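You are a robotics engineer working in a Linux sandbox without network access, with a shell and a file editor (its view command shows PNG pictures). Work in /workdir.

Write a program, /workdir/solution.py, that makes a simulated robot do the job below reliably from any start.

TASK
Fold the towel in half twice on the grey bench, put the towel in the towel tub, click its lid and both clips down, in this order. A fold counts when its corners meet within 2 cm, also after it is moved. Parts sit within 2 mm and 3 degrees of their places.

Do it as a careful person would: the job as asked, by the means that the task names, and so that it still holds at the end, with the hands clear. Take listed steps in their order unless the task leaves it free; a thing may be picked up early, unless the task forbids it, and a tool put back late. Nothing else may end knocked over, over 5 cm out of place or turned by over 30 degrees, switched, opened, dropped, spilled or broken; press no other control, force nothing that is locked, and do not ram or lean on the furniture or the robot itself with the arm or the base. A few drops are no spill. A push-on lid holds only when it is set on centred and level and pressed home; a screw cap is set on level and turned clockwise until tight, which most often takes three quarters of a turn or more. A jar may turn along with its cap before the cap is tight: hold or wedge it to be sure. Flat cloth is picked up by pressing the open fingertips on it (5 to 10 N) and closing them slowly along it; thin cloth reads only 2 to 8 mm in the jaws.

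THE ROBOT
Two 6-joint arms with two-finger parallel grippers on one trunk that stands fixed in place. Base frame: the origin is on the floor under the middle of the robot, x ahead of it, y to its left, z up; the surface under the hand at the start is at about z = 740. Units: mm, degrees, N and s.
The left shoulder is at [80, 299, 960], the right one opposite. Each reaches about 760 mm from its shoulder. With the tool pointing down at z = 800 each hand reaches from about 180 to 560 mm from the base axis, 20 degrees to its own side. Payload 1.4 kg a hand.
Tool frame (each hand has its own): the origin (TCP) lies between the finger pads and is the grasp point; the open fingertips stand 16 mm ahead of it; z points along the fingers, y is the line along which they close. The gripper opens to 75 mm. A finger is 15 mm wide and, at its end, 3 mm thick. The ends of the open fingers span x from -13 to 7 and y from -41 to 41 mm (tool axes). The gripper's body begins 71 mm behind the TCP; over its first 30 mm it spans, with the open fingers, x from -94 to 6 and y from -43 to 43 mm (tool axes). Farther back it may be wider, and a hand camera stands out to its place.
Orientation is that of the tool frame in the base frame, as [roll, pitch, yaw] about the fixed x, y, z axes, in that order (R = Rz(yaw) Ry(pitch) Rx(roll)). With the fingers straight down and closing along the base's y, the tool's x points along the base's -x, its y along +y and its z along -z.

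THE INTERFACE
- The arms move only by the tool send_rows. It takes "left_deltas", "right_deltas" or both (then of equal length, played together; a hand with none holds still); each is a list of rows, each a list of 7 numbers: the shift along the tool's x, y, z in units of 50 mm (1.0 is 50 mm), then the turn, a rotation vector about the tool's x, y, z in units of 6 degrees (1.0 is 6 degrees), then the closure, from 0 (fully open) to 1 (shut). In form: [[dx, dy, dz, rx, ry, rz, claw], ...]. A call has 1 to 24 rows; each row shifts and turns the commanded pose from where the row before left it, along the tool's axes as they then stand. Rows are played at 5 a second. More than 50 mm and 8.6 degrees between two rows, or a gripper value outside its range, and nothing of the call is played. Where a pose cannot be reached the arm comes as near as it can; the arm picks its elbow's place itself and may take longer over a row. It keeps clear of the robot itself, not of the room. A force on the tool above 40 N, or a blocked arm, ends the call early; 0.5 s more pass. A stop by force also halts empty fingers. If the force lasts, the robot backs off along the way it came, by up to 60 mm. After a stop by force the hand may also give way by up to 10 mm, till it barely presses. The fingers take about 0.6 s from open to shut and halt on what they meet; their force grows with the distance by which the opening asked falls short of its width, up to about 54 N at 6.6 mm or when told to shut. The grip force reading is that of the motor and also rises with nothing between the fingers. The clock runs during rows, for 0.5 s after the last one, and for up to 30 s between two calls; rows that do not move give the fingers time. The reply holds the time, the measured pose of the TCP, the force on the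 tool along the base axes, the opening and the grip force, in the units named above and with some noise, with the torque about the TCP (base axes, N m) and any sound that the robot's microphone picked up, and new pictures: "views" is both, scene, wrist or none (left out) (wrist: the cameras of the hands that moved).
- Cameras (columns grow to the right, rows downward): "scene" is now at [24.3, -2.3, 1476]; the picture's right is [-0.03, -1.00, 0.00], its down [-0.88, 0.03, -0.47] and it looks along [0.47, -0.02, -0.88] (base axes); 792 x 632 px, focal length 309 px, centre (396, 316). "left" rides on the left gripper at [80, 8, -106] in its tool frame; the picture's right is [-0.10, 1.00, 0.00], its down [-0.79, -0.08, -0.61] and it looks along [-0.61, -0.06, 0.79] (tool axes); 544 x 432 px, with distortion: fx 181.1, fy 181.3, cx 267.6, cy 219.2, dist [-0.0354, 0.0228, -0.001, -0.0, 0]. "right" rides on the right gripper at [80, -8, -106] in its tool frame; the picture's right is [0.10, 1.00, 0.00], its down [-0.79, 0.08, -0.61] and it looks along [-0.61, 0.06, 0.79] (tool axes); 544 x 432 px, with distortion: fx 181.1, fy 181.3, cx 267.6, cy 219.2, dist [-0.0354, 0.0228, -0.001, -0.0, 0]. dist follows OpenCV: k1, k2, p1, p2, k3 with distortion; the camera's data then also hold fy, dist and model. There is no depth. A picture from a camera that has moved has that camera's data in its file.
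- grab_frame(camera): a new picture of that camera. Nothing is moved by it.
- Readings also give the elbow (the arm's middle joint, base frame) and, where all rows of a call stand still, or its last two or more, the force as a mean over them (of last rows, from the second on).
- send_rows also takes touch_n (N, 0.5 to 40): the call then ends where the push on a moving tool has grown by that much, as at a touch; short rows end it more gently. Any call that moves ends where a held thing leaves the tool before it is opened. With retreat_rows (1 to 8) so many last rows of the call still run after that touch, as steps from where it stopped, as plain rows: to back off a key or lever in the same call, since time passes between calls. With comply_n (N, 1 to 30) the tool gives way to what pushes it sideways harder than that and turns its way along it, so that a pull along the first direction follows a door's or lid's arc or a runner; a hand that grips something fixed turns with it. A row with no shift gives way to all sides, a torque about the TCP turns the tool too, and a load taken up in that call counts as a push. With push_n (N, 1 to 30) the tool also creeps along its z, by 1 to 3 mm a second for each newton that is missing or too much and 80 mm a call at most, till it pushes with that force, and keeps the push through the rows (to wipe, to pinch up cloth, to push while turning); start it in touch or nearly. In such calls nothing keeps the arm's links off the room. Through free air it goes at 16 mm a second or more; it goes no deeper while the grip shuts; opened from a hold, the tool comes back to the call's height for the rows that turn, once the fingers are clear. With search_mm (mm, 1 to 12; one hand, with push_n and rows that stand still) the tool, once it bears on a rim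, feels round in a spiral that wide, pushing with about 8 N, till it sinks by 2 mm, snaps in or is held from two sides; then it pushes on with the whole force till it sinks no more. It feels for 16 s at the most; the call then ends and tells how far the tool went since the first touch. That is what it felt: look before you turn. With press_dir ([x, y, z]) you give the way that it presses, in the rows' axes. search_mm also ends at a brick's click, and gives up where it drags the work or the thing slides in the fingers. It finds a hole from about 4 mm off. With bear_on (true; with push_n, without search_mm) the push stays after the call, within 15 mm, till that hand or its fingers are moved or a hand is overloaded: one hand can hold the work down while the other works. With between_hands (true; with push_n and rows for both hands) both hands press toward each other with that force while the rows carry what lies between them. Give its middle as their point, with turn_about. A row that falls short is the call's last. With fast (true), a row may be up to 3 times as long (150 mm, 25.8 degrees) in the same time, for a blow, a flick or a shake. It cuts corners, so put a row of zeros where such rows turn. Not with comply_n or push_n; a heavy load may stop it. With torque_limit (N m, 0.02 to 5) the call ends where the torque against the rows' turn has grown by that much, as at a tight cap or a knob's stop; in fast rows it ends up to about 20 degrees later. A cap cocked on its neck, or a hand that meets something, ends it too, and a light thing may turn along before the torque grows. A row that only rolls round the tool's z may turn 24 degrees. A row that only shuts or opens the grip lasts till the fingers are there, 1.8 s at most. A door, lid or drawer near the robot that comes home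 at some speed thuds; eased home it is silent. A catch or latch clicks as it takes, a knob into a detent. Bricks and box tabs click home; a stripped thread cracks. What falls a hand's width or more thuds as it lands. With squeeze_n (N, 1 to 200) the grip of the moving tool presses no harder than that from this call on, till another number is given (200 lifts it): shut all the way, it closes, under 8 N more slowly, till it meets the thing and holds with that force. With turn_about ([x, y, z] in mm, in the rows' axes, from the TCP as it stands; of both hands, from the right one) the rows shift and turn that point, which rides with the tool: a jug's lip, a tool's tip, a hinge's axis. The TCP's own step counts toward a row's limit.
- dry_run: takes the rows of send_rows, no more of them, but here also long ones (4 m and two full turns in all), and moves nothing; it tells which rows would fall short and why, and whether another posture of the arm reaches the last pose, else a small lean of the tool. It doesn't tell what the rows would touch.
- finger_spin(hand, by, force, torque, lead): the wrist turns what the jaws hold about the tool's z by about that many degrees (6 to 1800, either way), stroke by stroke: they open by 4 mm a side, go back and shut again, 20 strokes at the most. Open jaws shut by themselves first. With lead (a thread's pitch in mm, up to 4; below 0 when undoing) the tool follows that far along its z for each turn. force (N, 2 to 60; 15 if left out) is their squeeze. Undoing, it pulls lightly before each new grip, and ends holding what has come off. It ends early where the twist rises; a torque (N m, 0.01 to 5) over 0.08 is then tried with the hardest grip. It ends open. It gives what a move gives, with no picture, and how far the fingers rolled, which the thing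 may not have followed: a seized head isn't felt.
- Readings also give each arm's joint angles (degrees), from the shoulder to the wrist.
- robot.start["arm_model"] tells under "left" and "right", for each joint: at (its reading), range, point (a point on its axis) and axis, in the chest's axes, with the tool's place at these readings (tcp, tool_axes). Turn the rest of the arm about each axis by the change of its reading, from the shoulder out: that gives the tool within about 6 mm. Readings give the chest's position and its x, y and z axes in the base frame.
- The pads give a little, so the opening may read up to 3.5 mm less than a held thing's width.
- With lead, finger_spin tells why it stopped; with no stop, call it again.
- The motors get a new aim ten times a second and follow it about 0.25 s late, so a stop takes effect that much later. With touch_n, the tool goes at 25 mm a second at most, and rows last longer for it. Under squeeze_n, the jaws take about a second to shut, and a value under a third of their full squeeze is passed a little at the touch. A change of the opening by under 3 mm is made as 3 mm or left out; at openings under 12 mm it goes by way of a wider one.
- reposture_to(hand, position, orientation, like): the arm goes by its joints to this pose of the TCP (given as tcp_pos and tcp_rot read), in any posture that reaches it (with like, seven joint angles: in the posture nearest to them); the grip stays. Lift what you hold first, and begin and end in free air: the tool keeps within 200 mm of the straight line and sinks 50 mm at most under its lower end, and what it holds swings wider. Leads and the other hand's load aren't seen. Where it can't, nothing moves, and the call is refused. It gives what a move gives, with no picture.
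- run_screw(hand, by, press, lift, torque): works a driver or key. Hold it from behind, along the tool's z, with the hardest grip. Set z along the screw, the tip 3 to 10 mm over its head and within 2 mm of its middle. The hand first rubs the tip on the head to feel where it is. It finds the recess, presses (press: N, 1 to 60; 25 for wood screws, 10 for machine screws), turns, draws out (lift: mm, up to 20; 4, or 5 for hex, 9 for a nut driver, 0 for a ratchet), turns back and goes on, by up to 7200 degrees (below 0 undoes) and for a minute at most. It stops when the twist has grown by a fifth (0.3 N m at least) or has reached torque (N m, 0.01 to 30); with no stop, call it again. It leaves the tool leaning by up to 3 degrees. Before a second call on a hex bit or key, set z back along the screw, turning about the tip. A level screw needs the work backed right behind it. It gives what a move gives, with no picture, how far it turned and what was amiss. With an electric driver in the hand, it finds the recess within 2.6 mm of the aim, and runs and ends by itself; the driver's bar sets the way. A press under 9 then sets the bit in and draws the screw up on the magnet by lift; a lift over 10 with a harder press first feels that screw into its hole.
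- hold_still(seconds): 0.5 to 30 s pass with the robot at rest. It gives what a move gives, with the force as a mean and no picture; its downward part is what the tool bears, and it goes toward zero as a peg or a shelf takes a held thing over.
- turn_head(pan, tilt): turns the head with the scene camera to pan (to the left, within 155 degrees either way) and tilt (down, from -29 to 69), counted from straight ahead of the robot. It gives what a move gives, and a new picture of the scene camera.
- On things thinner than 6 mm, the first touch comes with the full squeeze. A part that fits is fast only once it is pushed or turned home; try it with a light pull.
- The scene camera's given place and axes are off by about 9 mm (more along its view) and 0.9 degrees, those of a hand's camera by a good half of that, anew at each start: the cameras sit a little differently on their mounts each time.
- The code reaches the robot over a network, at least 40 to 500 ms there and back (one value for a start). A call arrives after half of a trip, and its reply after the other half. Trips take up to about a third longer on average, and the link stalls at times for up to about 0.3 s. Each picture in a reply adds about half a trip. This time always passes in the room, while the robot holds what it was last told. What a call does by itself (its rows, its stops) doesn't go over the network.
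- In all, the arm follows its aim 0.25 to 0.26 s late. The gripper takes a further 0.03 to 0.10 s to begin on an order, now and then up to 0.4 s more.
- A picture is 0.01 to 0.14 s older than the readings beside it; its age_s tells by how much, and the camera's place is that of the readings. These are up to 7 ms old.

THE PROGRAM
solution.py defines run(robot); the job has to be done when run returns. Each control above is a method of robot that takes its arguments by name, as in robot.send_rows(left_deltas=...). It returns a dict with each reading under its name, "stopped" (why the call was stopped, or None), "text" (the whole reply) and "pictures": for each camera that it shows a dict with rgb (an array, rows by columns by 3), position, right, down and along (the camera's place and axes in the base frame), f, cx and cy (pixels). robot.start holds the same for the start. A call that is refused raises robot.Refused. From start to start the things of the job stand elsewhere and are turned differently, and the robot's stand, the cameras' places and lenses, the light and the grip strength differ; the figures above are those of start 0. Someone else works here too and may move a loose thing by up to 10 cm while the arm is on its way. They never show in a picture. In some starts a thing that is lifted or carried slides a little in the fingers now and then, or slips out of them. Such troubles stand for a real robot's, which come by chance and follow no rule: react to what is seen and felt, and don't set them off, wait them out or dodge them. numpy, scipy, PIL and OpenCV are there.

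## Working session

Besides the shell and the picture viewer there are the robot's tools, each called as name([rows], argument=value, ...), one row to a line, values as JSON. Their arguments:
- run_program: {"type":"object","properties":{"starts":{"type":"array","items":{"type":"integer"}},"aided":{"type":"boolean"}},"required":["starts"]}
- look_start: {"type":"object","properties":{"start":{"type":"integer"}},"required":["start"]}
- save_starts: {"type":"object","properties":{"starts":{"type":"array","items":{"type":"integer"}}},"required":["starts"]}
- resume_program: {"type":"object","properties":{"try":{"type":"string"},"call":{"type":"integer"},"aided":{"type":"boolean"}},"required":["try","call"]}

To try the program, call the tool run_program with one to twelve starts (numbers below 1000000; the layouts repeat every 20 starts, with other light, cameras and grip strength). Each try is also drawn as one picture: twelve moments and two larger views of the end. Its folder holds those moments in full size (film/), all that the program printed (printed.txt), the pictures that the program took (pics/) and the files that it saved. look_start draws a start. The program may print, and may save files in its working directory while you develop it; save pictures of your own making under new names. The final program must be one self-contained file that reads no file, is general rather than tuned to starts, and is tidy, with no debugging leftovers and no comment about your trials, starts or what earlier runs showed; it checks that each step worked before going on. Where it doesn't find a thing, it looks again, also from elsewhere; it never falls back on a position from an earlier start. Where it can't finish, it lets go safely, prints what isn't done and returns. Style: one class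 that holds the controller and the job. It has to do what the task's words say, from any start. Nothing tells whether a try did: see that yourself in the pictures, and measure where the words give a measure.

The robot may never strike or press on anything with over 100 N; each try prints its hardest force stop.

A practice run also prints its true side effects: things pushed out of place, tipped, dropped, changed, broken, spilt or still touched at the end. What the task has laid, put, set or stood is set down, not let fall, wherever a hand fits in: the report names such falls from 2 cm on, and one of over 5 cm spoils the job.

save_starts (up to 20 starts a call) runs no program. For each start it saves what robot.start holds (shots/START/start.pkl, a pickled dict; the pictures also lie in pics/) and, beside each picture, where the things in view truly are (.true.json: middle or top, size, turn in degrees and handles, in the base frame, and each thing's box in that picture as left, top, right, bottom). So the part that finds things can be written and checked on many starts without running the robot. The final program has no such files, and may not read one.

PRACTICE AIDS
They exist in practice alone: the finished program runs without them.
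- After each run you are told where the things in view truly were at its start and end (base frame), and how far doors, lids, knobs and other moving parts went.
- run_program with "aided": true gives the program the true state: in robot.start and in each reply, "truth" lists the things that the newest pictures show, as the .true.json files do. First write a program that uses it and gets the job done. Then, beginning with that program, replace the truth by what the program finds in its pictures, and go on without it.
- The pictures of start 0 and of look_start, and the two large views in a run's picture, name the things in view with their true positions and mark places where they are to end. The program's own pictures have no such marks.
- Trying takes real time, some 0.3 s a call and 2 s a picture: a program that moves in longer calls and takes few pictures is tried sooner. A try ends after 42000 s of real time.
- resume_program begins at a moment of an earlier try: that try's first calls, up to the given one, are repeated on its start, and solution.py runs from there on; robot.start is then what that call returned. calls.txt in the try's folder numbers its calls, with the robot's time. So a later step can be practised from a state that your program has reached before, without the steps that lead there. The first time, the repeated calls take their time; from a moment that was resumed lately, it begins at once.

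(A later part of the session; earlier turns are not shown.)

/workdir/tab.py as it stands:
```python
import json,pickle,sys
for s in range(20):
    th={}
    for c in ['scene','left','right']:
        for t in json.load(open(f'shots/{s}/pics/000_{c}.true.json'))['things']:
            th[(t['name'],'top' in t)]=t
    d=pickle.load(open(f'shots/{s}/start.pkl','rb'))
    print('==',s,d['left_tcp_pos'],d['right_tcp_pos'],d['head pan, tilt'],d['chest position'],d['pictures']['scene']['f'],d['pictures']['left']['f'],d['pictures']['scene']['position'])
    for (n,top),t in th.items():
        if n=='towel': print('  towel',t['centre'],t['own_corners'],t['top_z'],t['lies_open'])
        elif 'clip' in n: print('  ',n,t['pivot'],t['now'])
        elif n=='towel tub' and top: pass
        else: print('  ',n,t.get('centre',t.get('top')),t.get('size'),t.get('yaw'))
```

```bash
cd /workdir/dev; cat job.py
```

```text
    # ---- Finding things ----

    def spot_lid(self, view, height, doubt=None):
        """Take the lid's rough place from its blue outline, and its turn from its yellow clips.

        The robot's trunk may hide its near part, so it is measured from its far edge."""
        outlines = self.outlines(view, "blue", height + 10)
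        if not outlines or not 0.25 < area(outlines[0]) / (LID_SIZE[0] * LID_SIZE[1]) < 1.4:
            return False
        centre, yaw, (depth, _) = box_round(outlines[0])
        centre = (centre + toward(yaw) * min(0, depth - LID_SIZE[1]) / 2)[:2]
        cam, yellow = self.camera(view), tint(view["image"], "yellow").clip(0, 1)
        clips = np.array([(side * x, y, 0) for side in (-1, 1) for x in range(110, 155, 4) for y in (-20, 0, 20)])
        yaw = max((yaw, yaw + 90), key=lambda a: sample(
            yellow, project(cam, clips @ turned(Z * a).T + over(centre, height + 12))).sum())
        self.suppose("lid", (*centre, height, 0, 0, yaw), doubt)
        return True

    def find_lid(self, view, height=0.0):
        return self.spot_lid(view, height) and self.refine(view, ("lid",), (5, 3, 2, 2))

    def find_closed_lid(self, view):
        return self.find_lid(view, SEAT)

    def find_fallen_lid(self, view):
        """Find the lid at any height and lean, as on the tub's rim."""
        return (self.spot_lid(view, TUB_HEIGHT / 2, (40, 40, 30, 15, 15, 15))
                and self.refine(view, ("lid",), (12, 8, 6, 4, 3, 2, 2), 0.35))

    def find_tub(self, view):
        """Find the white tub by its thin pale rim, with a darker wall below it, away from the lid and the towel."""
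        cell, half = 2.5, 64
        grey = cv2.GaussianBlur(view["image"].min(2), (0, 0), 0.6)
        soft = cv2.GaussianBlur(view["image"], (0, 0), 0.8)
        clear = cv2.dilate(np.maximum(tint(soft, "blue"), tint(soft, "green")), np.ones((7, 7))) < 1
        palest = np.clip((grey / cv2.dilate(grey + 1, np.ones((11, 11))) - 0.8) / 0.12, 0, 1) * (grey > 90) * clear
        thin = np.clip(grey - cv2.GaussianBlur(grey, (0, 0), 1.6), 0, 8) * palest
        grid = np.stack(np.broadcast_arrays(*np.ogrid[150:1000:cell, -450:750:cell], BENCH + TUB_HEIGHT), -1)
        rim, wall = project(self.camera(view), [grid, grid - Z * 20])
        darker = 1 - sample(grey, wall) / (sample(grey, rim) + 1)
        plan = np.float32(sample(thin, rim) * np.clip(0.5 + 10 * darker, 0, 1))
        best, place = 1.2, None
        for yaw in np.arange(-45, 135, 2.0):
            ring = (rounded_rectangle(*TUB_RIM)[0] @ turned(Z * yaw).T)[:, 1::-1] / cell + half
            blank = np.zeros((2 * half + 1,) * 2, np.uint8)
            shape = cv2.polylines(blank, [np.int32(ring * 16)], True, 255, 1, cv2.LINE_AA, 4)
            shape = shape.astype(np.float32) / float(shape.sum())
            _, score, _, (j, i) = cv2.minMaxLoc(cv2.filter2D(plan, -1, shape - cv2.GaussianBlur(shape, (0, 0), 3)))
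            if score > best:
                best, place = score, np.r_[grid[i, j, :2], yaw]
        if place is None:
            return False
        self.suppose("tub", place)
        return self.refine(view, ("tub",), (3, 2, 1.5), 0.58)

    def find_towel(self, view):
        """Keep the towel's outline in this picture, also as a landmark for the hands' cameras."""
        found = patches(view, "green")
        if not found:
            return False
        outline = ndimage.gaussian_filter1d(found[0].astype(float), 3, axis=0, mode="wrap")
        chosen = np.linspace(1, len(outline) - 2, 90).astype(int)
        normals = unit(outline[chosen + 1] - outline[chosen - 1])[:, ::-1] * [-1, 1]
        pixels, good = colour_edges(view, outline[chosen], normals, 2, "green")
        self.tracing = view, pixels[good], normals[good]
        return good.sum() > 10

    def look_for(self, *things):
        """Find these things with the head's camera, turning the head where one is not seen."""
        ahead = np.array(self.robot.start["head pan, tilt"], float)
        for k, turn in enumerate(((0, 0), (20, -8), (-20, -8), (0, 6), (0, -16))):
            if k:
                pan, tilt = np.clip(ahead + turn, (-150, 0), (150, 68)).tolist()
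                self.reply = self.robot.turn_head(pan=pan, tilt=tilt)
            view = self.view("scene")
            things = [name for name in things if not getattr(self, "find_" + name)(view)]
            if not things:
                return
        raise RuntimeError("cannot find the " + " or the ".join(things))

    def find_bench_end(self, view, near, reach, yaws):
        """Find the bench's right end, within reach of a point on its top, as a long line where the picture darkens."""
        cam, offsets = self.camera(view), np.arange(-10.0, reach)
        soft = cv2.GaussianBlur(view["image"], (0, 0), 0.7)
        shade, bare = np.log(soft.min(2) + 10), np.float32(cv2.dilate(tint(soft, "green"), np.ones((7, 7))) < 1)
        best, bench = 0.06, None
        for yaw in yaws:
            grid = near + np.arange(-150, 200, 5)[:, None, None] * toward(yaw) + offsets[:, None] * toward(yaw - 90)
            pixels = project(cam, grid)
            drop = -ndimage.gaussian_filter1d(sample(shade, pixels), 1.2, axis=1, order=1)
            votes = np.sqrt(drop.clip(0)) * sample(bare, pixels) * in_picture(cam, pixels)
            (offset,), (strength,) = peak(votes.mean(0, keepdims=True), offsets, 3)
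            if strength > best:
                beyond = max(0, (cam["p"] - near) @ toward(yaw - 90) - offset)
                side_face = beyond * BENCH_THICKNESS / (cam["p"][2] - BENCH)
                best, bench = strength, (near + toward(yaw - 90) * (offset - side_face), yaw)
        self.bench = bench or self.bench
        return bench is not None

    def spot(self, x, inset, height=0.0):
        """The point so far ahead of the robot and so far in from the bench's right end."""
        end, yaw = self.bench
        return over(end + toward(yaw) * (x - end[0]) + toward(yaw + 90) * inset, height)

    def place_of(self, points):
        """The reverse of spot."""
        end, yaw = self.bench
        return (points - end) @ turned(Z * yaw) + X * end[0]

    def near_limit(self):
        """How near to the robot the fingertips may work; the bench reaches at least as near as the lid does."""
        return max(NEAREST, self.homes["lid"][0][0] - LID_SIZE[1] / 2)

    def lid_outline(self):
        """The places on the bench of the corners of the lid and of its open clips."""
        lid, R = self.lid_pose()
        corners = [(a * x, b * y, 0) for a in (-1, 1) for b in (-1, 1)
                   for x, y in (CLIP_END, np.array(LID_SIZE[:2]) / 2)]
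        return self.place_of(corners @ R.T + lid)

    def see_towel(self, view, height=2.0):
        """All of the towel's outline that a picture shows; the fingertips' place where it shows none."""
        return np.concatenate(self.outlines(view, "green", height) or [[over(view["p"], height)]])

    def see_side(self, view, height=2.0):
        """The two corners of the towel on the camera's side of a hand, first the one toward the hand's y."""
        return corners_of(self.see_towel(view, height), heading(self.pose(view["name"])[1][:, 0]))[1:3]

    def survey(self):
        """Find everything, and learn how the cameras and the arms are off from seeing it three ways."""
        first_views = [self.view(hand, self.robot.start["pictures"][hand]) for hand in HANDS]
        self.park(*HANDS)
        self.look_for("lid", "tub", "towel")
        for view in first_views:
            self.refine(view, ("lid", "towel"), (40, 25, 15, 8, 4, 2), 0.1)
        self.homes = dict(lid=self.lid_pose(), tub=self.tub_pose())

    # ---- The towel ----

    def press(self, **points):
        """Press the open fingertips on the cloth at these points."""
        self.move(15, **{hand: [dict(force=NO_FORCE), dict(p=over(self.aim[hand]["p"], 13)), dict(p=p + Z * 12),
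                                dict(p=p + Z * 5), dict(p=p), dict(force=-Z * PINCH_FORCE)]
                         for hand, p in points.items()})

    def pinch(self, *hands):
        """Close the pressing fingertips in small steps, and from rest at the last, so that the cloth is not jerked."""
        widest = self.aim[hands[0]]["opening"]
        steps = np.linspace(widest, 0, int(widest / 3.3), endpoint=False)[1:]
        self.move(**{hand: [dict(p=self.aim[hand]["p"] + Z * 0.6 * (1 - k % 2), opening=opening)
                            for k, opening in enumerate([*steps, steps[-1], steps[-1], 0])] for hand in hands})

    def pinch_place(self, hand):
        """Where on the towel's midline this hand pinches, and the midline's heading from there."""
        middle = self.sides[hand].mean(0)
        inward = heading(np.mean(list(self.sides.values()), (0, 1)) - middle)
        return over(middle + toward(inward) * self.insets[hand], 1), inward

    def hover(self, **rolls):
        """Bring these hands over their sides of the towel, so rolled. Gives their views."""
        goals = {}
        for hand, roll in rolls.items():
            p, inward = self.pinch_place(hand)
            yaw = min(inward + PINCH_SKEW, self.swing(hand, p) + WRIST_TURN - 2)
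            goals[hand] = dict(self.waypoint(hand, p + Z * 50, yaw, 0, roll), opening=PINCH_OPENING)
        self.travel(**goals)
        return {hand: self.view(hand) for hand in rolls}

    def keep_side(self, view):
        """Keep the corners on a hand's side of the towel, and how much of its length lies in wrinkles there."""
        corners = self.sides[view["name"]] = self.see_side(view)
        along = heading(corners[0] - corners[1])
        back, forth = extent(self.see_towel(view), corners.mean(0) - toward(along + 90) * PINCH_INSETS[0], along, 12)
        self.slack[view["name"]] = TOWEL[0] - np.fmax(forth - back, np.linalg.norm(corners[0] - corners[1]))

    def see_sides(self, **rolls):
        for view in self.hover(**rolls).values():
            self.keep_side(view)

    def approach_towel(self):
        """Bring the hands over the open towel, set their cameras by its outline, and find the bench's end."""
        for _ in range(3):
            corners = corners_of(self.see_towel(self.tracing[0]), 0)
            self.sides = {"right": corners[:2], "left": corners[2:]}
            if area(corners) > 0.75 * TOWEL[0] * TOWEL[1]:
                views = self.hover(left=0, right=0)
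                if all(self.refine(view, ("towel",), (25, 15, 8, 4, 2), 0.15) for view in views.values()):
                    for view in views.values():
                        self.keep_side(view)
                    near, yaws = over(self.sides["right"].mean(0), 0), np.arange(-10, 10.1, 0.25)
                    if any(self.find_bench_end(view, near, 180, yaws) for view in (views["right"], self.tracing[0])):
                        return
            self.park(*HANDS)
            self.look_for("towel")
        raise RuntimeError("the towel does not lie open near the bench's end")

    def drag_towel(self, hand, p, shift):
        """Drag the open towel under the fingertips from p by this shift, while the other hand makes room."""
        place, inward = self.pinch_place(hand)
        above = place + Z * 70
        R = self.attitude(hand, [above, p + Z * 70, p + shift + Z * 30], inward + 90 * SIDE[hand])
        paths = {other: dict(p=self.aim[other]["p"] + (-30, 140 * SIDE[other], 60)) for other in HANDS}
        paths[hand] = [dict(p=above, R=R, opening=FULL_OPENING), dict(p=p + Z * 70)]
        self.move(40, 8, hold=1, **paths)
        self.move(12, **{hand: [dict(p=p + Z * 10), dict(p=p), dict(force=-Z * 3),
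                                dict(force=unit(shift) * 2.5 - Z * 3), dict(p=p + shift),
                                dict(force=NO_FORCE), dict(p=p + shift + Z * 30)]})
        self.move(40, **{hand: dict(p=above)})

    def draw_near(self):
        """Drag the towel by its near hem where it lies too far off."""
        near, far = np.mean([self.sides["right"], self.sides["left"][::-1]], 0)
        p = over(near + unit(far - near) * 25, 1)
        stroke = min((near[0] + far[0]) / 2 - TOWEL_REACH, p[0] - self.near_limit())
        if stroke > 30:
            self.drag_towel("right", p - Y * 20, -X * stroke)
            self.sides = {hand: side - X * (stroke - 12) for hand, side in self.sides.items()}
            self.see_sides(left=0, right=0)

    def can_drag(self, hand, p):
        """Whether the hand reaches this point on the bench, with the arm clear of the robot's trunk."""
        return p[0] > NEAREST - 5 and abs(self.swing(hand, p)) < 58 and self.reaches(hand, p + Z * 70, facing(0, 40))

    def smooth(self, side):
        """Draw the wrinkles out of one side of the towel by dragging its far or its near hem outward.

        The towel trails toward that side, so the left one is steered clear of the lid and the tub."""
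        (middle, inward), slack = self.pinch_place(side), self.slack[side]
        ahead, middle = toward(inward + 90 * SIDE[side]), middle + toward(inward) * 70
        for hand in sorted(HANDS, key=lambda hand: hand != side):
            for outward in (ahead, -ahead) if middle[0] < TOWEL_REACH + 20 else (-ahead, ahead):
                p, shift = middle + outward * ((TOWEL[0] - slack) / 2 - 25), outward * min(slack + 18, 50)
                if self.can_drag(hand, p + shift):
                    self.drag_towel(hand, p, shift + toward(inward) * 8 * (side == "left"))
                    self.sides[side] += outward * 20
                    return
        raise RuntimeError(f"cannot reach the hems to smooth the towel's {side} side")

    def see_pinch(self, hand):
        """How long the towel is where the fingertips stand, how far along the hand's y its middle lies from them,
        and how deep a notch its side has there."""
        tip, view = self.pose(hand)[0], self.view(hand)
        height = tip[2] - BENCH - 1
        corners, outline = self.see_side(view, height), self.see_towel(view, height)
        along = heading(corners[0] - corners[1])
        back, forth = extent(outline, tip, along, 12)
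        lanes, outward = tip + toward(along) * np.arange(-20, 21, 2)[:, None], toward(along + 90)
        hem = np.array([p + outward * extent(outline, p, along + 90, 4)[1] for p in lanes])
        hem = hem[np.isfinite(hem[:, 0])]
        behind_clip = tint(sample(view["image"], project(self.camera(view), hem + outward * 5)), "yellow") > 0.5
        return forth - back, (back + forth) / 2, max((corners.mean(0) - hem[~behind_clip]) @ outward, default=0)

    def press_midline(self, *hands):
        """Press the fingertips on the towel's midline, and set them down anew where they are seen to be off it."""
        points = {hand: self.pinch_place(hand)[0] for hand in hands}
        for _ in range(4):
            if points:
                self.press(**points)
                seen = {hand: self.see_pinch(hand) for hand in points}
                points = {hand: over(points[hand] + self.aim[hand]["R"][:, 1] * np.clip(off, -20, 20), 1)
< truncated lines 262-423 >
...pth), turn + 180)

    def turn_packet(self):
        """Turn the twice folded towel half round, so that its hems come to the bench's end."""
        for _ in range(4):
            middle, turn = self.see_folded(), self.hems[1]
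            if abs(turn) < 15:
                return
            self.slide_folded(middle, (middle[0], PACKET_LENGTH / 2 - OVERHANG[4]), 10 + turn / 2, 10 - turn / 2)
            self.hems = np.array([middle[0], -OVERHANG[4], 0]), 0
        raise RuntimeError("cannot turn the folded towel")

    def take_packet(self):
        """Take up the twice folded towel by its hems, and let it hang."""
        x, (_, depth) = self.take_hems()
        self.drape = PACKET_LENGTH - depth
        self.carry_hems(self.hem_way((x, 22, 80, 25), (x, 90, 155, 0),
                                     (x, 120, self.drape + 30, 0), (x, 90, self.drape + 85, 0)))

    def look_past_packet(self):
        """Take the hanging towel aside, and find the tub anew."""
        self.move(22, 6, hold=1, right=self.hem_way((TOWEL_REACH, -40, self.drape + 85, 0)))
        self.look_for("tub")

    def lay_packet(self):
        """Set the hanging towel's fold down at one end of the tub and draw the rest down toward the other.

        The hand leans well over as the fold lands, since a bend at the fingers shifts one half along the other."""

        def at(along, height, lean):
            rim, R = self.tub_pose()
            yaw = wrapped(heading(R[:, 1]) - 45, 180) + 45
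            p = over(rim + toward(yaw - 90) * along + toward(yaw) * (HEM_GRIP[4] - 5), height)
            return dict(p=p, R=facing(yaw, self.hem_tilt, -lean))

        drape, end = self.drape, 105 - self.drape
        self.move(22, 6, hold=2, right=at(55, drape + 85, 12))
        if not self.refine(self.view("scene"), ("tub",), (3, 2, 1.5), 0.35):
            self.look_past_packet()
            self.move(22, 6, hold=2, right=at(55, drape + 85, 12))
        self.carry_hems([at(56, drape + 42, 36), at(92, drape + 18, 45), at(90, drape + 6, 45), at(35, drape - 30, 44),
                         at(end + 40, 80, 37), at(end + 11, 40, 34), at(end + 4, 24, 28), at(end, 13, 20)], 14)
        self.move(12, right=[dict(opening=16), dict(opening=30), {},
                             at(end - 8, 30, 20), at(end - 14, 60, 20), at(end - 14, 100, 20)])

    # ---- The tub ----

    def take_tub(self):
        """Grip the tub's left wall."""

        def at_wall(height, inward=0):
            rim, R = self.tub_pose()
            yaw = wrapped(heading(R[:, 0]), 90)
            half = np.abs(toward(yaw + 90) @ R[:, :2]) @ TUB_RIM[:2] / 2
            p = rim + toward(yaw + 90) * half - toward(yaw) * 30 - Z * 24
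            return dict(p=p + Z * height - toward(yaw + 90) * inward,
                        R=self.attitude("left", [p, p + Z * 100], yaw, 15))

        for _ in range(4):
            self.travel(left=dict(at_wall(100, 60), opening=45))
            if self.refine(self.view("left"), ("tub",), (14, 8, 4, 2), 0.35):
                self.move(20, hold=1, left=[at_wall(50), at_wall(10), at_wall(0), {}, dict(opening=0)])
                if EMPTY < self.opening("left") < 10:
                    return
            self.release("left")
            self.park("left")
            self.look_for("tub", "lid")
        raise RuntimeError("cannot grip the tub")

    def fetch_tub(self):
        """Slide the held tub round the lid to where both hands reach it."""
        (rim, R), (tip, hand_R), taken = self.tub_pose(), self.pose("left"), self.lid_outline()
        turn = turned(Z * wrapped(self.bench[1] - heading(R[:, 0]), 90))
        half = np.abs(turned(Z * -self.bench[1]) @ turn @ R)[:2, :2] @ (CLIP_PIVOT[0], TUB_RIM[1] / 2 + 2)
        x, inset, _ = self.place_of(rim)
        lane = max(x - 8, min(x + 8, taken[:, 0].max() + half[0] + 8))
        goal = (max(380, self.homes["lid"][0][0] + 10),
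                max(half[1] + 10, min(taken[:, 1].min() - half[1] - 20, self.place_of(Y * -60)[1])))
        self.move(18, 4, hold=1, left=[dict(p=self.spot(*place, TUB_HEIGHT) + turn @ (tip - rim), R=turn @ hand_R)
                                       for place in ((lane, inset - 50), (lane, goal[1]), goal)])
        new_tip, new_R = self.pose("left")
        turn = turned(Z * turn_of(new_R @ hand_R.T)[2])
        self.suppose("tub", (*(new_tip + turn @ (rim - tip))[:2], heading(turn @ R[:, 0])), (8, 8, 4))
        self.release("left", opening=30, lift=100)
        seen = self.refine(self.view("left"), ("tub",), (18, 10, 4, 2), 0.3)
        self.park("left")
        if not (seen and self.refine(self.view("scene"), ("tub",), (3, 2, 1.5), 0.35)):
            self.look_past_packet()

    def pack(self):
        """Put the folded towel in the tub."""
        self.turn_packet()
        self.slide_to_edge(OVERHANG[4])
        self.look_for("tub", "lid")
        self.take_tub()
        self.take_packet()
        self.fetch_tub()
        self.lay_packet()
        self.park("right")
        view = self.view("scene")
        self.suppose("tub", self.state[self.slots["tub"]], (6, 6, 3))
        if not self.refine(view, ("tub",), (4, 2, 1.5), 0.55):
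            self.look_for("tub")
        rim, R = self.tub_pose()
        if not (np.abs((self.see_towel(view, 12) - rim) @ R)[:, :2] < np.array(TUB_RIM[:2]) / 2 + 8).all():
            raise RuntimeError("the towel does not lie inside the tub")

    # ---- The lid ----

    def lid_turn(self, R):
        """The turn, mostly none or a quarter to the left, that brings the lid in line with these axes."""
        return wrapped(heading(R[:, 0]) - heading(self.lid_pose()[1][:, 0]) - 45, 180) + 45

    def take_handle(self, yaw, goal, goal_R):
        """Grip the lid's handle with the hand's heading nearest to yaw, tilted so that it can bring it to the goal."""
        there = self.attitude("left", [over(goal, SEAT + HANDLE_GRIP + 30)], yaw + self.lid_turn(goal_R), 20)
        tilt = np.degrees(np.arccos(-there[2, 2]))
        for height in (110, 0):
            lid, lid_R = self.lid_pose()
            quarters = round((yaw - heading(lid_R[:, 0])) / 90)
            p, R = lid + lid_R[:, 2] * HANDLE_GRIP, lid_R @ facing(90 * quarters, tilt)
            if height:
                self.travel(left=dict(p=p + Z * height, R=R, opening=FULL_OPENING if quarters % 2 else 45))
                if not self.refine(self.view("left"), ("lid",), (14, 8, 4, 2)):
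                    return False
        self.move(20, left=[dict(p=p + Z * 35, R=R), dict(p=p + Z * 10), dict(p=p), {}, {}, dict(opening=0)])
        tip, R = self.pose("left")
        self.grip = R.T @ (lid - tip), R.T @ lid_R
        if self.opening("left") > 10 and self.see_held_lid("left"):
            return np.linalg.norm(self.grip[0]) < HANDLE_GRIP + 8
        return False

    def see_held_lid(self, *cameras):
        """Measure how the lid sits in the hand."""
        tip, hand_R = self.pose("left")
        p, R = tip + hand_R @ self.grip[0], hand_R @ self.grip[1]
        yaw = heading(R[:, 0])
        self.suppose("lid", (*(p - Z * BENCH), *turn_of(R @ turned(-Z * yaw))[:2], yaw), (4, 4, 3, 2, 2, 2))
        shares = [self.refine(self.view(name), ("lid",), (4, 2, 2) if name == "scene" else (24, 14, 8, 4, 2), 0.15)
                  for name in cameras]
        p, R = self.lid_pose()
        self.grip, self.held = (hand_R.T @ (p - tip), hand_R.T @ R), (p, R, self.aim["left"])
        return any(shares)

    def carry_lid(self, p, R):
        """The waypoint that brings the held lid from where it was last seen to this pose."""
        lid, lid_R, aim = self.held
        return dict(p=p + R @ lid_R.T @ (aim["p"] - lid), R=R @ lid_R.T @ aim["R"])

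    def set_lid(self):
        """Carry the held lid over the tub, centre it by sight, and press it on. True where it snapped home."""
        rim, R = self.tub_pose()
        seat, (lid, lid_R) = over(rim, SEAT), self.lid_pose()
        R = turned(Z * (heading(lid_R[:, 0]) + self.lid_turn(R)))
        if not self.move(20, 6, hold=2, left=[self.carry_lid(over(lid, SEAT + 35), turned(Z * heading(lid_R[:, 0]))),
                                              self.carry_lid(seat + Z * 35, R), self.carry_lid(seat + Z * 25, R)]):
            return False
        for height in (17, 15):
            if not (self.see_held_lid("left", "scene")
                    and self.move(8, hold=1, left=self.carry_lid(seat + Z * height, R))):
                return False
        self.heard = ""
        self.move(4, left=[self.carry_lid(seat, R), dict(force=-Z * 2)])
        for radius in (6, 12):
            if "snap" not in self.heard:
                self.move(left=[self.carry_lid(seat + toward(angle) * radius, R) for angle in range(0, 400, 40)]
                          + [self.carry_lid(seat, R)])
        for force in (12, 25):
            self.move(left=dict(force=-Z * force))
            if "snap" in self.heard:
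                break
        self.move(left=dict(force=-Z))
        return self.see_held_lid("left", "scene") and "snap" in self.heard

    def put_lid_on(self):
        """A lid that slips is taken up where it fell; one that does not snap on is laid back and taken anew."""
        rest = self.lid_pose()
        for _ in range(6):
            if self.take_handle(wrapped(heading(self.lid_pose()[1][:, 0]) + 45, 180) - 45, *self.tub_pose()):
                if self.set_lid():
                    return
                if self.opening("left") > 10:
                    lid, R = self.lid_pose()
                    self.move(20, 6, left=[self.carry_lid(over(lid, SEAT + 35), R),
                                           self.carry_lid(over(rest[0], SEAT + 35), rest[1]), self.carry_lid(*rest)])
            self.release("left")
            self.park("left")
            self.look_for("fallen_lid")
            if self.lid_pose()[0][2] < BENCH + 10:
                self.look_for("lid", "tub")
                rest = self.lid_pose()
        raise RuntimeError("the lid does not snap onto the tub")

    def slide_tub(self, yaw, *places):
        """Slide the closed tub by its handle through these places, turning it to yaw on the way to the first."""
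        R = turned(Z * yaw)
        self.move(14, 5, hold=1, left=[self.carry_lid(over(place, SEAT), R) for place in places])
        self.see_held_lid("left")
        self.release("left", lift=110)

    def see_closed_lid(self, hand):
        x, y, *_, yaw = self.state[self.slots["lid"]]
        self.suppose("lid", (x, y, SEAT, 0, 0, yaw), (8, 8, 0.1, 0.05, 0.05, 4))
        return self.refine(self.view(hand), ("lid",), (20, 10, 4, 2))

    def close_clip(self, hand, force):
        """Sweep the clip on this hand's side down with one fingertip, bear on the lid with the other, and squeeze.

        True where it clicked."""
        side, opening, lid = SIDE[hand], 58.0, self.lid_pose()[0]
        lookout = self.waypoint(hand, lid + Y * side * 40 + Z * 130, self.bench[1], 20)
        self.travel(**{hand: dict(lookout, opening=opening)})
        if not self.see_closed_lid(hand):
            self.park(hand)
            self.look_for("closed_lid")
            return False
        lid, R = self.lid_pose()
        yaw, roll = wrapped(heading(R[:, 0]) + 90, 180), -30.0 * side
        outward = toward(yaw + 90 * side)
        pivot = lid + outward * CLIP_PIVOT[0] + Z * CLIP_PIVOT[1] - facing(yaw, 0, roll)[:, 1] * side * opening / 2
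        points = [pivot + outward * out + Z * up for out, up in ((22, 55), (22, 15), (22, -4), (18, -15), (11, -23))]
        self.heard = ""
        self.move(30, 8, **{hand: [dict(p=points[0] + Z * 20, R=self.attitude(hand, points, yaw, 10, roll)),
                                   dict(p=points[0])]})
        self.move(6, squeeze=200, **{hand: [dict(p=p) for p in points[1:]] + [dict(force=-Z * force)]})
        for squeeze in (8, 14, 20, 26):
            if "click" not in self.heard:
                self.move(**{hand: [dict(opening=opening - squeeze, p=points[-1] + Z * 0.5 * (k % 2))
                                    for k in range(3)]})
        self.move(30, 8, **{hand: [dict(opening=opening + 10), {}, dict(force=NO_FORCE), dict(p=points[0] + Z * 40)]})
        return "click" in self.heard

    def close_clips(self):
        """Bring the tub in front of the robot, with a clip to either side, and close them."""
        (lid, R), (x, y, _) = self.lid_pose(), self.homes["lid"][0]
        yaw = heading(R[:, 0])
        self.slide_tub(yaw + wrapped(self.bench[1] + 135 - yaw, 180) - 45, (max(410, x + 40), min(y - 50, 100)))
        self.see_closed_lid("left")
        for hand in HANDS:
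            if not any(self.close_clip(hand, force) for force in (16, 20, 24, 28)):
                raise RuntimeError(f"the {hand} clip does not click down")
            self.park(hand)

    def return_tub(self):
        """Slide the closed tub back to where it stood, a finger's width short of the wall."""
        home, R = self.homes["tub"]
        home = home - toward(self.bench[1]) * 10
        for _ in range(3):
            if self.take_handle(-self.lid_turn(R), home, R):
                lid, lid_R = self.lid_pose()
                self.slide_tub(heading(lid_R[:, 0]) + self.lid_turn(R),
                               (home[0] - 70, lid[1]), (home[0] - 20, home[1]), home)
                return
            self.release("left")
            self.park("left")
            self.look_for("closed_lid")
        raise RuntimeError("cannot grip the lid's handle")

    # ---- The job ----

    def give_up(self):
        """Set down whatever is held, let go, and take the hands away."""
        for hand in HANDS:
            try:
                if self.aim[hand]["opening"] == 0 and self.opening(hand) > EMPTY:
                    tip = self.pose(hand)[0]
                    self.move(15, **{hand: dict(p=over(tip, min(tip[2] - BENCH, 30)), force=NO_FORCE)})
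                self.release(hand)
                self.park(hand)
            except (RuntimeError, self.robot.Refused) as trouble:
                print(f"The {hand} hand could not be taken away: {trouble}")

    def run(self):
        steps = [("find the things", self.survey), ("fold the towel once", self.first_fold),
                 ("fold it again", self.second_fold), ("put it in the tub", self.pack),
                 ("click the lid on", self.put_lid_on), ("click both clips down", self.close_clips),
                 ("slide the tub back", self.return_tub)]
        for k, (_, step) in enumerate(steps):
            try:
                step()
            except (RuntimeError, self.robot.Refused) as trouble:
                print(f"Stopped: {trouble}. Not done: {', '.join(name for name, _ in steps[k:])}.")
                self.give_up()
                return
        self.park(*HANDS)
        print("The towel lies folded in the tub, and the lid and both clips are down.")


def run(robot):
    TowelPacker(robot).run()
```

```bash
cd /workdir/dev; sed -n 258,428p job.py
```

```text
            if points:
                self.press(**points)
                seen = {hand: self.see_pinch(hand) for hand in points}
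                points = {hand: over(points[hand] + self.aim[hand]["R"][:, 1] * np.clip(off, -20, 20), 1)
                          for hand, (length, off, _) in seen.items() if abs(off) > 1.2 and abs(length - TOWEL[0]) < 35}

    def pinch_midline(self):
        """Pinch up the towel half way along its left and its right side, in pleats that run straight to the hem.

        A hand that gathers too much of one half has dragged it with the lower fingertip: it is rolled the other way.
        A pleat that draws a notch into the hem would form again, so it is pinched anew farther in or out."""
        rolls, free = dict(left=-0.6, right=0.0), list(HANDS)
        for attempt in range(12):
            for _ in range(3):
                side = max(free, key=self.slack.get)
                if self.slack[side] > 9:
                    for hand in set(HANDS) - set(free):
                        self.release(hand, opening=55, lift=50)
                        free.append(hand)
                    self.smooth(side)
                    self.see_sides(**rolls)
            self.press_midline(*free)
            self.pinch(*free)
            for hand in list(free):
                length, off, notch = self.see_pinch(hand)
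                rolls[hand] -= np.clip(np.nan_to_num(off) / 7, -1.1, 1.1) * 0.8 ** attempt
                if self.opening(hand) > PLEAT and length > TOWEL[0] - PINCH_OPENING - 4 and abs(off) < 4 + attempt / 4:
                    if notch < DEEPEST_NOTCH[hand] + attempt / 2:
                        free.remove(hand)
                    else:
                        self.insets[hand] = sum(PINCH_INSETS) - self.insets[hand]
            if not free:
                return
            self.release(*free, opening=55, lift=50)
            self.see_sides(**{hand: rolls[hand] for hand in free})
        raise RuntimeError("cannot pinch up the middle of the towel")

    def first_fold(self):
        """Lift the towel by its midline, so that its halves hang together, and lay it down as a strip."""
        self.approach_towel()
        self.draw_near()
        self.pinch_midline()
        tips = {hand: self.place_of(self.pose(hand)[0]) for hand in HANDS}
        insets = {"right": self.insets["right"] + 1.5 - OVERHANG[2]}
        insets["left"] = insets["right"] + np.linalg.norm(tips["left"] - tips["right"])
        start = self.near_limit()

        def at(hand, x, height, inset=None):
            p = self.spot(x, insets[hand] if inset is None else inset, height)
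            return self.waypoint(hand, p, self.bench[1] - 90 * SIDE[hand])

        self.move(20, hold=1, **{hand: [dict(force=NO_FORCE), at(hand, x, 90, inset), at(hand, x - 25, 150, inset),
                                        at(hand, start, 155)] for hand, (x, inset, _) in tips.items()})
        descent = (15, 133), (65, 108), (163, 10), (173, 8)
        self.move(14, **{hand: [at(hand, start + x, height) for x, height in descent] for hand in HANDS})
        self.move(15, hold=1, **{hand: [dict(opening=30), {}, at(hand, start + 203, 14), at(hand, start + 203, 60)]
                                 for hand in HANDS})
        self.layers, self.hems = 2, (np.array([start + 110, -OVERHANG[2], 0]), 0)
        self.park("left")
        self.see_folded()

    def see_folded(self):
        """Check the folded towel's size, and keep the place and turn of its hems. Gives the place of its middle."""
        hems, expected = self.hems
        x, inset, _ = hems + toward(expected + 90) * 50
        lookout = self.waypoint("right", self.spot(x + 25, inset, 110), self.bench[1])
        self.travel(right=dict(lookout, opening=FULL_OPENING))
        view = self.view("right")
        self.find_bench_end(view, self.spot(x, 4), 20, [self.bench[1]])
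        middle, turn, size = box_round(self.place_of(self.see_towel(view, 1.5 * self.layers)))
        turn = expected + 45 + wrapped(turn + 90 * (size[0] > size[1]) - expected - 45, 180)
        width, length = sorted(size)
        stagger = 0 if self.layers == 2 else length - PACKET_LENGTH
        self.hems = middle + toward(turn + 90) * (stagger - length / 2), turn
        droops = self.hems[0][1] < -10
        if abs(width - TOWEL[0] / 2) > 28 or not (0.6 if droops else 0.84) < length * self.layers / 2 / TOWEL[1] < 1.16:
            raise RuntimeError("the corners of the towel do not meet")
        return middle

    def slide_folded(self, start, end, first_yaw, last_yaw):
        """Slide the folded towel under the fingertips from one place to another, while the hand turns."""
        start, end = (self.spot(*place[:2], 1.5 * self.layers) for place in (start, end))
        way = [dict(p=p, R=facing(self.bench[1] + yaw))
               for p, yaw in zip(np.linspace(start, end, 3), np.linspace(first_yaw, last_yaw, 3))]
        drag = unit(end - start) * SLIDE_FORCE / 2 / (1 + abs(last_yaw - first_yaw) / 45)
        self.move(20, 8, right=[dict(way[0], p=start + Z * 50), dict(p=start + Z * 15)])
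        self.move(8, right=[way[0], dict(force=-Z * SLIDE_FORCE), dict(force=drag - Z * SLIDE_FORCE), *way[1:], {},
                            dict(force=NO_FORCE), dict(p=end + Z * 24)])

    def slide_to_edge(self, overhang):
        """Slide the folded towel until its hems, on average, overhang the bench's end so far, and square to it."""
        for _ in range(3):
            hems, turn = self.hems
            if abs(hems[1] + overhang) < 3.5 and abs(turn) < 4:
                return
            behind = max(overhang, -hems[1]) + FULL_OPENING / 2 + 16
            self.slide_folded(hems + toward(turn + 90) * behind - X * 5, (hems[0] - 5, behind - overhang + 1), turn, 0)
            self.see_folded()

    def hem_way(self, *places, turn=0.0):
        """Waypoints for the hand that holds the hems, from places on the bench with a height and a roll each."""
        return [self.waypoint("right", self.spot(x, inset, height), self.bench[1] + turn, self.hem_tilt, roll)
                for x, inset, height, roll in places]

    def take_hems(self):
        """Grip all layers by their faces where they overhang the bench, and lift them a little.

        Too thin a grip means too little overhang; too thick a one, crumpled hems or the bench's edge in the jaws.
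        Gives how far ahead the hand is, and where it holds, from the middle of the hems."""
        overhang, inset, (thinnest, thickest) = OVERHANG[self.layers], -4.0, THICKNESS[self.layers]

        def holds_all():
            return thinnest < self.opening("right") < thickest

        for height in (2, 0, -2, 2, 0):
            self.slide_to_edge(overhang)
            hems, turn = self.hems
            x, yaw = hems[0] + HEM_GRIP[self.layers], self.bench[1] + turn
            p, outside = self.spot(x, inset, height), self.spot(x, -37, height)
            R = self.attitude("right", [p, outside], yaw, 15, 55)
            self.move(35, 8, right=[dict(p=outside + Z * 60, R=R, opening=FULL_OPENING), dict(p=outside)])
            closing = [dict(p=p - Z * opening / 30, opening=opening) for opening in (60, 48, 36, 24)]
            self.move(10, right=[dict(p=p - Z * 2), {}, *closing])
            self.move(hold=4, squeeze=HEM_SQUEEZE, right=dict(opening=0))
            hold = (self.place_of(self.pose("right")[0]) - hems) @ turned(Z * turn)
            self.hem_tilt = np.degrees(np.arcsin(R[:, 2] @ toward(yaw)))
            if holds_all() and self.move(18, right=self.hem_way((x, 0, 25, 50))) and holds_all():
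                return x, hold[:2]
            overhang, inset = np.add((-hems[1], inset), (4, 0.5) if self.opening("right") < thickest else (-4, -3))
            self.move(10, right=[dict(p=p + Z * 4, R=R), dict(opening=30), {}, dict(p=outside)])
            self.see_folded()
        raise RuntimeError("cannot grip all layers of the folded towel")

    def carry_hems(self, way, step=16, hold=0):
        if self.opening("right") < EMPTY or not self.move(step, hold=hold, right=way):
            raise RuntimeError("the towel slipped from the fingers")

    def second_fold(self):
        """Lift the strip's right end, which draws its left end near, and lay the one on the other.

        The held end is first set down beyond the other, where it shows how far it reaches from the fingers."""
        x, (ahead, depth) = self.take_hems()
        hanging = self.hem_way((x, 0, 200, 10), (x, 45, 165, 0))
        self.carry_hems(self.hem_way((x, 12, 80, 30), (x, 5, 160, 15)) + hanging, hold=1)
        outline = self.place_of(self.see_towel(self.view("right")))
        middle, turn, size = box_round(outline[outline[:, 1] > outline[:, 1].max() - 80])
        axes, goal = turned(Z * turn), np.array([ahead, size[1] / 2 - depth, 0])

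        def way(shift, *places):
            return self.hem_way(*[(*(middle + axes @ (goal + shift + Y * along))[:2], height, roll)
                                  for along, height, roll in places], turn=turn)

        def see_corner():
            outline = (self.place_of(self.see_towel(self.view("right"), 4)) - middle) @ axes
            end = extent(outline, -X * 68, 90, 60)[1]
            return np.array([extent(outline, Y * (end - 5), 0, 10)[0], end, 0])

        approach = (-95, 135, -15), (-45, 90, -28), (-34, 68, -30)
        landing = (-14, 42, -30), (-5, 24, -26), (0, 13, -20)
        self.carry_hems(way(Y * 18, *approach, *landing), hold=1)
        reach = see_corner() - Y * 18 - X * RAISED_CORNER
        self.carry_hems(way(0, (-15, 70, -30), (-95, 160, -15)) + hanging + way(Y * -6, *approach), hold=1)
        shift = np.clip(np.nan_to_num(see_corner() - reach), (-5, -14, 0), (7, 16, 0)) - Y * LAYER_CREEP
        self.carry_hems(way(shift, *landing), hold=1)
        self.move(16, right=[dict(opening=16), dict(opening=30), {}, *way(shift, (8, 30, -20), (14, 60, -20))])
        self.layers, self.hems = 4, (middle + axes @ (goal + Y * depth), turn + 180)

    def turn_packet(self):
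        """Turn the twice folded towel half round, so that its hems come to the bench's end."""
        for _ in range(4):
            middle, turn = self.see_folded(), self.hems[1]
```

```bash
cd /workdir/dev; sed -n 1,90p core.py; cat mk.sh; cat measure.py; cat tab.py; cat tab4.py
```

```text
"""Fold the towel twice, put it in its tub, and close the tub's lid and both clips."""
import re

import cv2
import numpy as np
from scipy import ndimage
from scipy.linalg import block_diag
from scipy.spatial.transform import Rotation

HANDS = ("left", "right")
SIDE = {"left": 1, "right": -1}
X, Y, Z = np.eye(3)
DOWN = np.diag([-1.0, 1.0, -1.0])
NO_FORCE = np.zeros(3)

# The robot. Lengths are in mm, angles in degrees, forces in N.
JOINTS = [0, 1, 3, 4, 5, 6]
STIFFNESS = np.array([80, 80, 80, 10, 10, 10]) * 1000 * np.pi / 180
LEAST_BEND = (-180, -180, 34, -180, 10, -180)
WRIST_TURN = 114.0
TIP = 16.0
FULL_OPENING = 75.0
EMPTY = 0.8
NEAREST = 295.0
CAMERA_MOUNT = {"left": (79.53, 7.81, -105.61), "right": (79.56, -7.79, -106.62)}
# Edges of the left gripper that its camera sees: the jaw they ride on, and their ends (tool frame, open).
GRIPPER_EDGES = np.array([
    (-1, 6.4, -44.4, -10.8, 6.4, -62.2, -54.0), (-1, -8.0, -37.4, 12.0, -53.7, -39.9, -39.5),
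    (-1, 6.2, -40.4, 12.9, 6.2, -43.7, -5.5), (-1, -1.9, -62.2, -62.0, -36.4, -62.4, -61.8),
    (1, 6.2, 43.0, -7.1, 6.0, 59.1, -45.8), (1, -4.9, 37.3, 15.6, -45.5, 39.3, -30.1),
    (1, 6.1, 40.8, 11.7, 6.1, 44.4, -8.8), (1, 4.7, 61.7, -50.8, 4.2, 62.2, -64.6),
    (1, 6.9, 24.9, -64.0, 6.8, 6.5, -64.0), (0, -0.7, -17.9, -70.4, -0.9, 0.0, -70.4),
    (0, -22.7, -36.9, -85.7, -44.8, -36.9, -85.7), (0, -28.5, 36.8, -85.8, -70.0, 37.0, -85.6)])

# The things of the job.
BENCH = 740.0
BENCH_THICKNESS = 29.0
PALEST = {"green": 0.55, "blue": 1.0}
TOWEL = (295.0, 358.0)
LID_SIZE = (234.0, 218.0, 16.0)
LID_PROFILE = ((0, 2), (0, 10), (1, 12), (3, 13))
HANDLE_GRIP = 21.0
CLIP_PIVOT = (119.0, 10.0)
CLIP_END = (154.0, 35.0)
SEAT = 49.0
TUB_RIM = (223.0, 207.0, 11.5)
TUB_WALL = 3.0
TUB_HEIGHT = 58.0

# How the towel is handled.
TOWEL_REACH = 410.0
PINCH_INSETS = (39.0, 24.0)
PINCH_OPENING = 39.0
PINCH_SKEW = 10.0  # makes up for the way the towel's halves shear apart as they hang
PINCH_FORCE = 8.0
PLEAT = 1.5
DEEPEST_NOTCH = {"left": 15.0, "right": 12.0}
SLIDE_FORCE = 4.0
PACKET_LENGTH = 175.0
HEM_SQUEEZE = 8
RAISED_CORNER = 6.0  # the held half's corner stands up, and so seems this much farther from the camera
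LAYER_CREEP = 6.0  # the upper half is laid so much short, as it creeps out when the towel is laid in the tub
# By the number of layers: how far the hems overhang the bench, how far ahead of their middle they are gripped,
# and what the jaws may then read.
OVERHANG = {2: 17.5, 4: 19.5}
HEM_GRIP = {2: -10.0, 4: 17.0}
THICKNESS = {2: (2.4, 5.0), 4: (3.85, 7.5)}

# What is estimated from the pictures, with how far each figure may be off before any is seen.
ARM_DOUBT = (1.0, 1.5, 2.0, 2.0, 1.5, 2.5, 0.5, 0.5, 0.5, 0.5)
DOUBTS = {"scene": (10, 10, 14, 1, 1, 1), "left": ARM_DOUBT, "right": ARM_DOUBT,
          "lid": (40, 40, 0.1, 0.05, 0.05, 8), "tub": (40, 40, 8)}
JOINT_PLAY = 0.2


def unit(v):
    v = np.asarray(v, float)
    return v / (np.linalg.norm(v, axis=-1, keepdims=True) + 1e-12)


def turned(vector):
    """The rotation matrix of a rotation vector in degrees."""
    return cv2.Rodrigues(np.radians(np.asarray(vector, float)))[0]


def turn_of(matrix):
    """The rotation vector, in degrees, of a rotation matrix."""
    return np.degrees(Rotation.from_matrix(matrix).as_rotvec())


cd /workdir/dev
if [ -z "$1" ]; then cat core.py job.py > ../solution.py; else cat core.py job.py dbg.py arm0.py ids.py $@ > ../solution.py; fi; python3 -m py_compile ../solution.py; date
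import numpy as np
from scipy.spatial.distance import pdist


def run(robot):
    seen = {}
    for reply in (robot.start, robot.hold_still(seconds=0.5), robot.grab_frame(camera="scene")):
        seen.update({x["name"]: x for x in reply.get("truth") or []})
    if "towel" not in seen:
        print("no towel among", list(seen))
        return
    corners = np.array(seen["towel"]["own_corners"])
    print("corners", corners.tolist(), "widest gap %.1f" % pdist(corners).max(), "top", seen["towel"]["top_z"])
import sys,re,glob,pickle,numpy as np
from scipy.spatial.distance import pdist
from multiprocessing import Pool
def one(d):
    if not glob.glob(d+'/log.pkl'): return
    s=int(d.split('start')[1]); L,snaps=pickle.load(open(d+'/log.pkl','rb')); txt=open(d+'/log.txt').read()
    def T(i,n='towel'): return next(x for _,_,r in L[i::-1] for x in r.get('truth') or [] if x['name']==n and 'centre' in x)
    def I(n): return [int(m) for m in re.findall(r'#(\d+) t\d+ r\d+ %s '%n,txt)]
    if not I('lay_packet'): return
    C=lambda i:np.array(T(i)['own_corners'],float)
    r=dict(d=d.split('/')[-1],s=s,lay=s%20,along=s%20 in(5,6,7,8,11,13,14,15))
    k=I('second_fold')[-1]; r['F1']=C(I('first_fold')[-1]); r['F2']=C(k); r['turned']=C([i for i in I('slide_folded') if i>k][-1]); r['tub']=C(I('lay_packet')[-1]); r['end']=C(len(L)-1)
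    r['held']=C(I('lay_packet')[-2]); r['hang']=C(I('lay_packet')[-3]); r['top']=T(len(L)-1)['top_z']-740
    r['F2held']=C(I('second_fold')[-2]); r['F2trial']=C(I('second_fold')[1])
    t=T(I('lay_packet')[-1],'towel tub'); r['tubyaw']=t['yaw']; r['tubc']=np.array(t['centre'])
    g=[(float(x),float(z),float(w)) for x,z,w in re.findall(r'take_hems +r\((\S+) \S+ (\S+)\) e\d+ o(\S+)',txt) if float(w)<20 and float(z)<17]
    r['grips']=g; r['holds']=[tuple(map(float,m)) for m in re.findall(r'take_hems \((\S+) \((\S+) (\S+)\)\)',txt)]
    r['drape'],r['tilt']=map(float,re.findall(r'take_packet \((\S+) (\S+)\)',txt)[0])
    r['tilt2']=pickle.loads(snaps[k])['hem_tilt']
    r['lp']=[tuple(map(float,m)) for m in re.findall(r'lay_packet +r\((\S+) (\S+) (\S+)\) e(\d+) o(\S+)',txt)]
    r['sf']=[tuple(map(float,m)) for m in re.findall(r'second_fold +r\((\S+) (\S+) (\S+)\) e(\d+) o(\S+)',txt)]
    return r
if __name__=='__main__':
    R=[r for r in Pool(6).map(one,[d for b in sys.argv[1:] for d in sorted(glob.glob(f'/workdir/runs/{b}_start*'))]) if r]
    pickle.dump(R,open('/tmp/tab.pkl','wb')); print(len(R))
from tab2 import *
import re
def o(r,st): a=rel(r,st); return (a[0]+a[1]-a[2]-a[3])/2
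rows=[]
for r in R:
    sf=np.array(r['sf']); c=r['F2trial']; t=np.array([[-1,0],[0,1.]])@(c[0]+c[1]-c[2]-c[3])[:2]/2
    sh=(sf[3,:2]-sf[1,:2])*[-1,1]; two=[g for g in r['grips'] if g[2]<3.6][0]
    rows.append((*t,*sh,*o(r,'F2held'),*o(r,'F2'),c[0,2]-740,c[1,2]-740,two[1],r['holds'][0][2],sf[1,2]))
A=np.array(rows); names='tside tout shside shout hside hout side out z0 z1 z2 d2 zl'.split()
print({n:'%.1f±%.1f'%(a.mean(),a.std()) for n,a in zip(names,A.T)})
def fit(y,*ks):
    M=np.c_[A[:,[names.index(k) for k in ks]],np.ones(len(A))]; yy=A[:,names.index(y)]; w=np.linalg.lstsq(M,yy,rcond=None)[0]; print(y,ks,np.round(w,2).tolist(),'rest %.2f of %.2f'%((yy-M@w).std(),yy.std()))
fit('side','shside'); fit('side','shside','z2'); fit('side','tside','shside'); fit('out','shout'); fit('out','shout','z2'); fit('out','z2','d2'); fit('out','shout','z2','d2'); fit('out','tout','shout'); fit('out','shside','z2','d2');fit('out','zl','z2','d2')
for i in np.argsort(-abs(A[:,6]+1.3))[:9]: print(R[i]['d'],A[i])
```

```bash
cd /workdir/dev; ls /tmp/tab.pkl; cat tab2.py | head -40; python3 tab4.py | tail -32; ls ../runs | tail -30
```

```text
/tmp/tab.pkl
import pickle,numpy as np
from scipy.spatial.distance import pdist
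np.set_printoptions(precision=1,suppress=True,linewidth=200)
R=pickle.load(open('/tmp/tab.pkl','rb'))
def frame(r,st):
    if st in('F2','F2held'): return np.array([[-1,0],[0,1.]])
    if st=='turned': return np.array([[1,0],[0,-1.]])
    y=np.radians((r['tubyaw']+90-45)%180+45-90-90); y=np.radians((r['tubyaw']+90+45)%180-45); a=np.array([np.cos(y),np.sin(y)]); return np.array([a,[-a[1],a[0]]])
def rel(r,st):
    c=r[st][:,:2]@frame(r,st).T; return c-c.mean(0)
if __name__=='__main__':
    for st in('F2held','F2','turned','held','tub'):
        A=np.array([rel(r,st) for r in R]); z=np.array([r[st][:,2]-r[st][:,2].mean() for r in R])
        print(st,'side',A[...,0].mean(0),A[...,0].std(0),'out',A[...,1].mean(0),A[...,1].std(0),'z',z.mean(0),z.std(0))
    for r in sorted(R,key=lambda r:(r['lay'],r['d'])):
        o=lambda st:(lambda a:(a[0]+a[1]-a[2]-a[3])/2)(rel(r,st))
        print('%2d%s %-15s'%(r['lay'],'xa'[r['along']],r['d'].replace('start','')),'x%3.0f t%2.0f d%3.0f | x%3.0f t%2.0f d%3.0f o%.1f |'%(r['holds'][0][0],r['tilt2'],r['holds'][0][2],r['holds'][1][0],r['tilt'],r['holds'][1][2],r['grips'][-1][2]),' '.join('%3.0f%4.0f,'%tuple(o(st)) for st in('F2','turned','held','tub')),'%2.0f top%2.0f'%(pdist(r['end']).max(),r['top']))
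{'tside': '-1.2±2.8', 'tout': '11.6±3.9', 'shside': '-1.0±3.8', 'shout': '-19.0±4.2', 'hside': '-3.2±2.5', 'hout': '-4.7±2.5', 'side': '-1.3±2.7', 'out': '-3.9±2.9', 'z0': '9.8±6.2', 'z1': '18.3±5.1', 'z2': '4.1±2.8', 'd2': '15.3±2.2', 'zl': '14.0±2.2'}
side ('shside',) [0.42, -0.85] rest 2.25 of 2.74
side ('shside', 'z2') [0.38, 0.14, -1.47] rest 2.21 of 2.74
side ('tside', 'shside') [0.94, 0.96, 0.82] rest 1.51 of 2.74
out ('shout',) [-0.23, -8.16] rest 2.70 of 2.86
out ('shout', 'z2') [-0.11, 0.49, -7.91] rest 2.37 of 2.86
out ('z2', 'd2') [0.44, 0.35, -10.92] rest 2.30 of 2.86
out ('shout', 'z2', 'd2') [-0.15, 0.34, 0.41, -14.44] rest 2.23 of 2.86
out ('tout', 'shout') [0.61, 0.25, -6.12] rest 2.40 of 2.86
out ('shside', 'z2', 'd2') [-0.1, 0.48, 0.36, -11.4] rest 2.27 of 2.86
out ('zl', 'z2', 'd2') [-0.51, 0.59, 0.55, -7.56] rest 2.15 of 2.86
094_start4014 [ -1.   10.    6.  -23.    6.5 -12.5   9.5  -6.5  21.   30.    5.2  17.9  17.6]
100_start6003 [ -2.   14.    7.  -19.    4.5  -7.    7.5  -3.   22.   23.    8.2  15.7  17.1]
101_start427732 [ -5.5  12.   -3.  -19.   -9.5  -3.   -8.   -2.5   5.   15.    1.1  15.7  11.7]
094_start4002 [ -3.   14.    5.  -21.    0.   -4.5   3.5  -2.   23.   26.    8.4  19.9  16.8]
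078_start312 [  0.5  14.   -3.  -22.   -6.5  -3.5  -5.5  -3.    7.   14.    2.1  12.6  10.4]
088_start3135 [ -2.5  11.5  -3.  -20.   -6.   -5.5  -5.5  -6.5   6.   15.   -0.4  13.9  11.3]
100_start6004 [  0.5  12.   -7.  -18.   -8.   -2.   -5.5   0.5  14.   25.    5.6  17.6  16. ]
100_start6009 [ -1.5  11.5   2.  -15.3   0.   -3.    2.5  -3.5  19.   21.    3.9  19.3  16.2]
094_start4011 [ -3.5  10.    3.  -17.   -0.5  -7.5   2.5  -5.   18.   24.    7.5  15.6  18. ]
100_start6005
100_start6006
100_start6007
100_start6008
100_start6009
100_start6010
101_start139977
101_start248815
101_start355519
101_start427732
101_start48165
101_start571636
101_start613929
101_start660194
101_start782263
101_start816411
101_start904358
101_start93253
102_start7100
102_start7101
102_start7102
102_start7103
102_start7104
102_start7105
102_start7106
102_start7107
102_start7108
102_start7109
103_start7103
104_start7102
```

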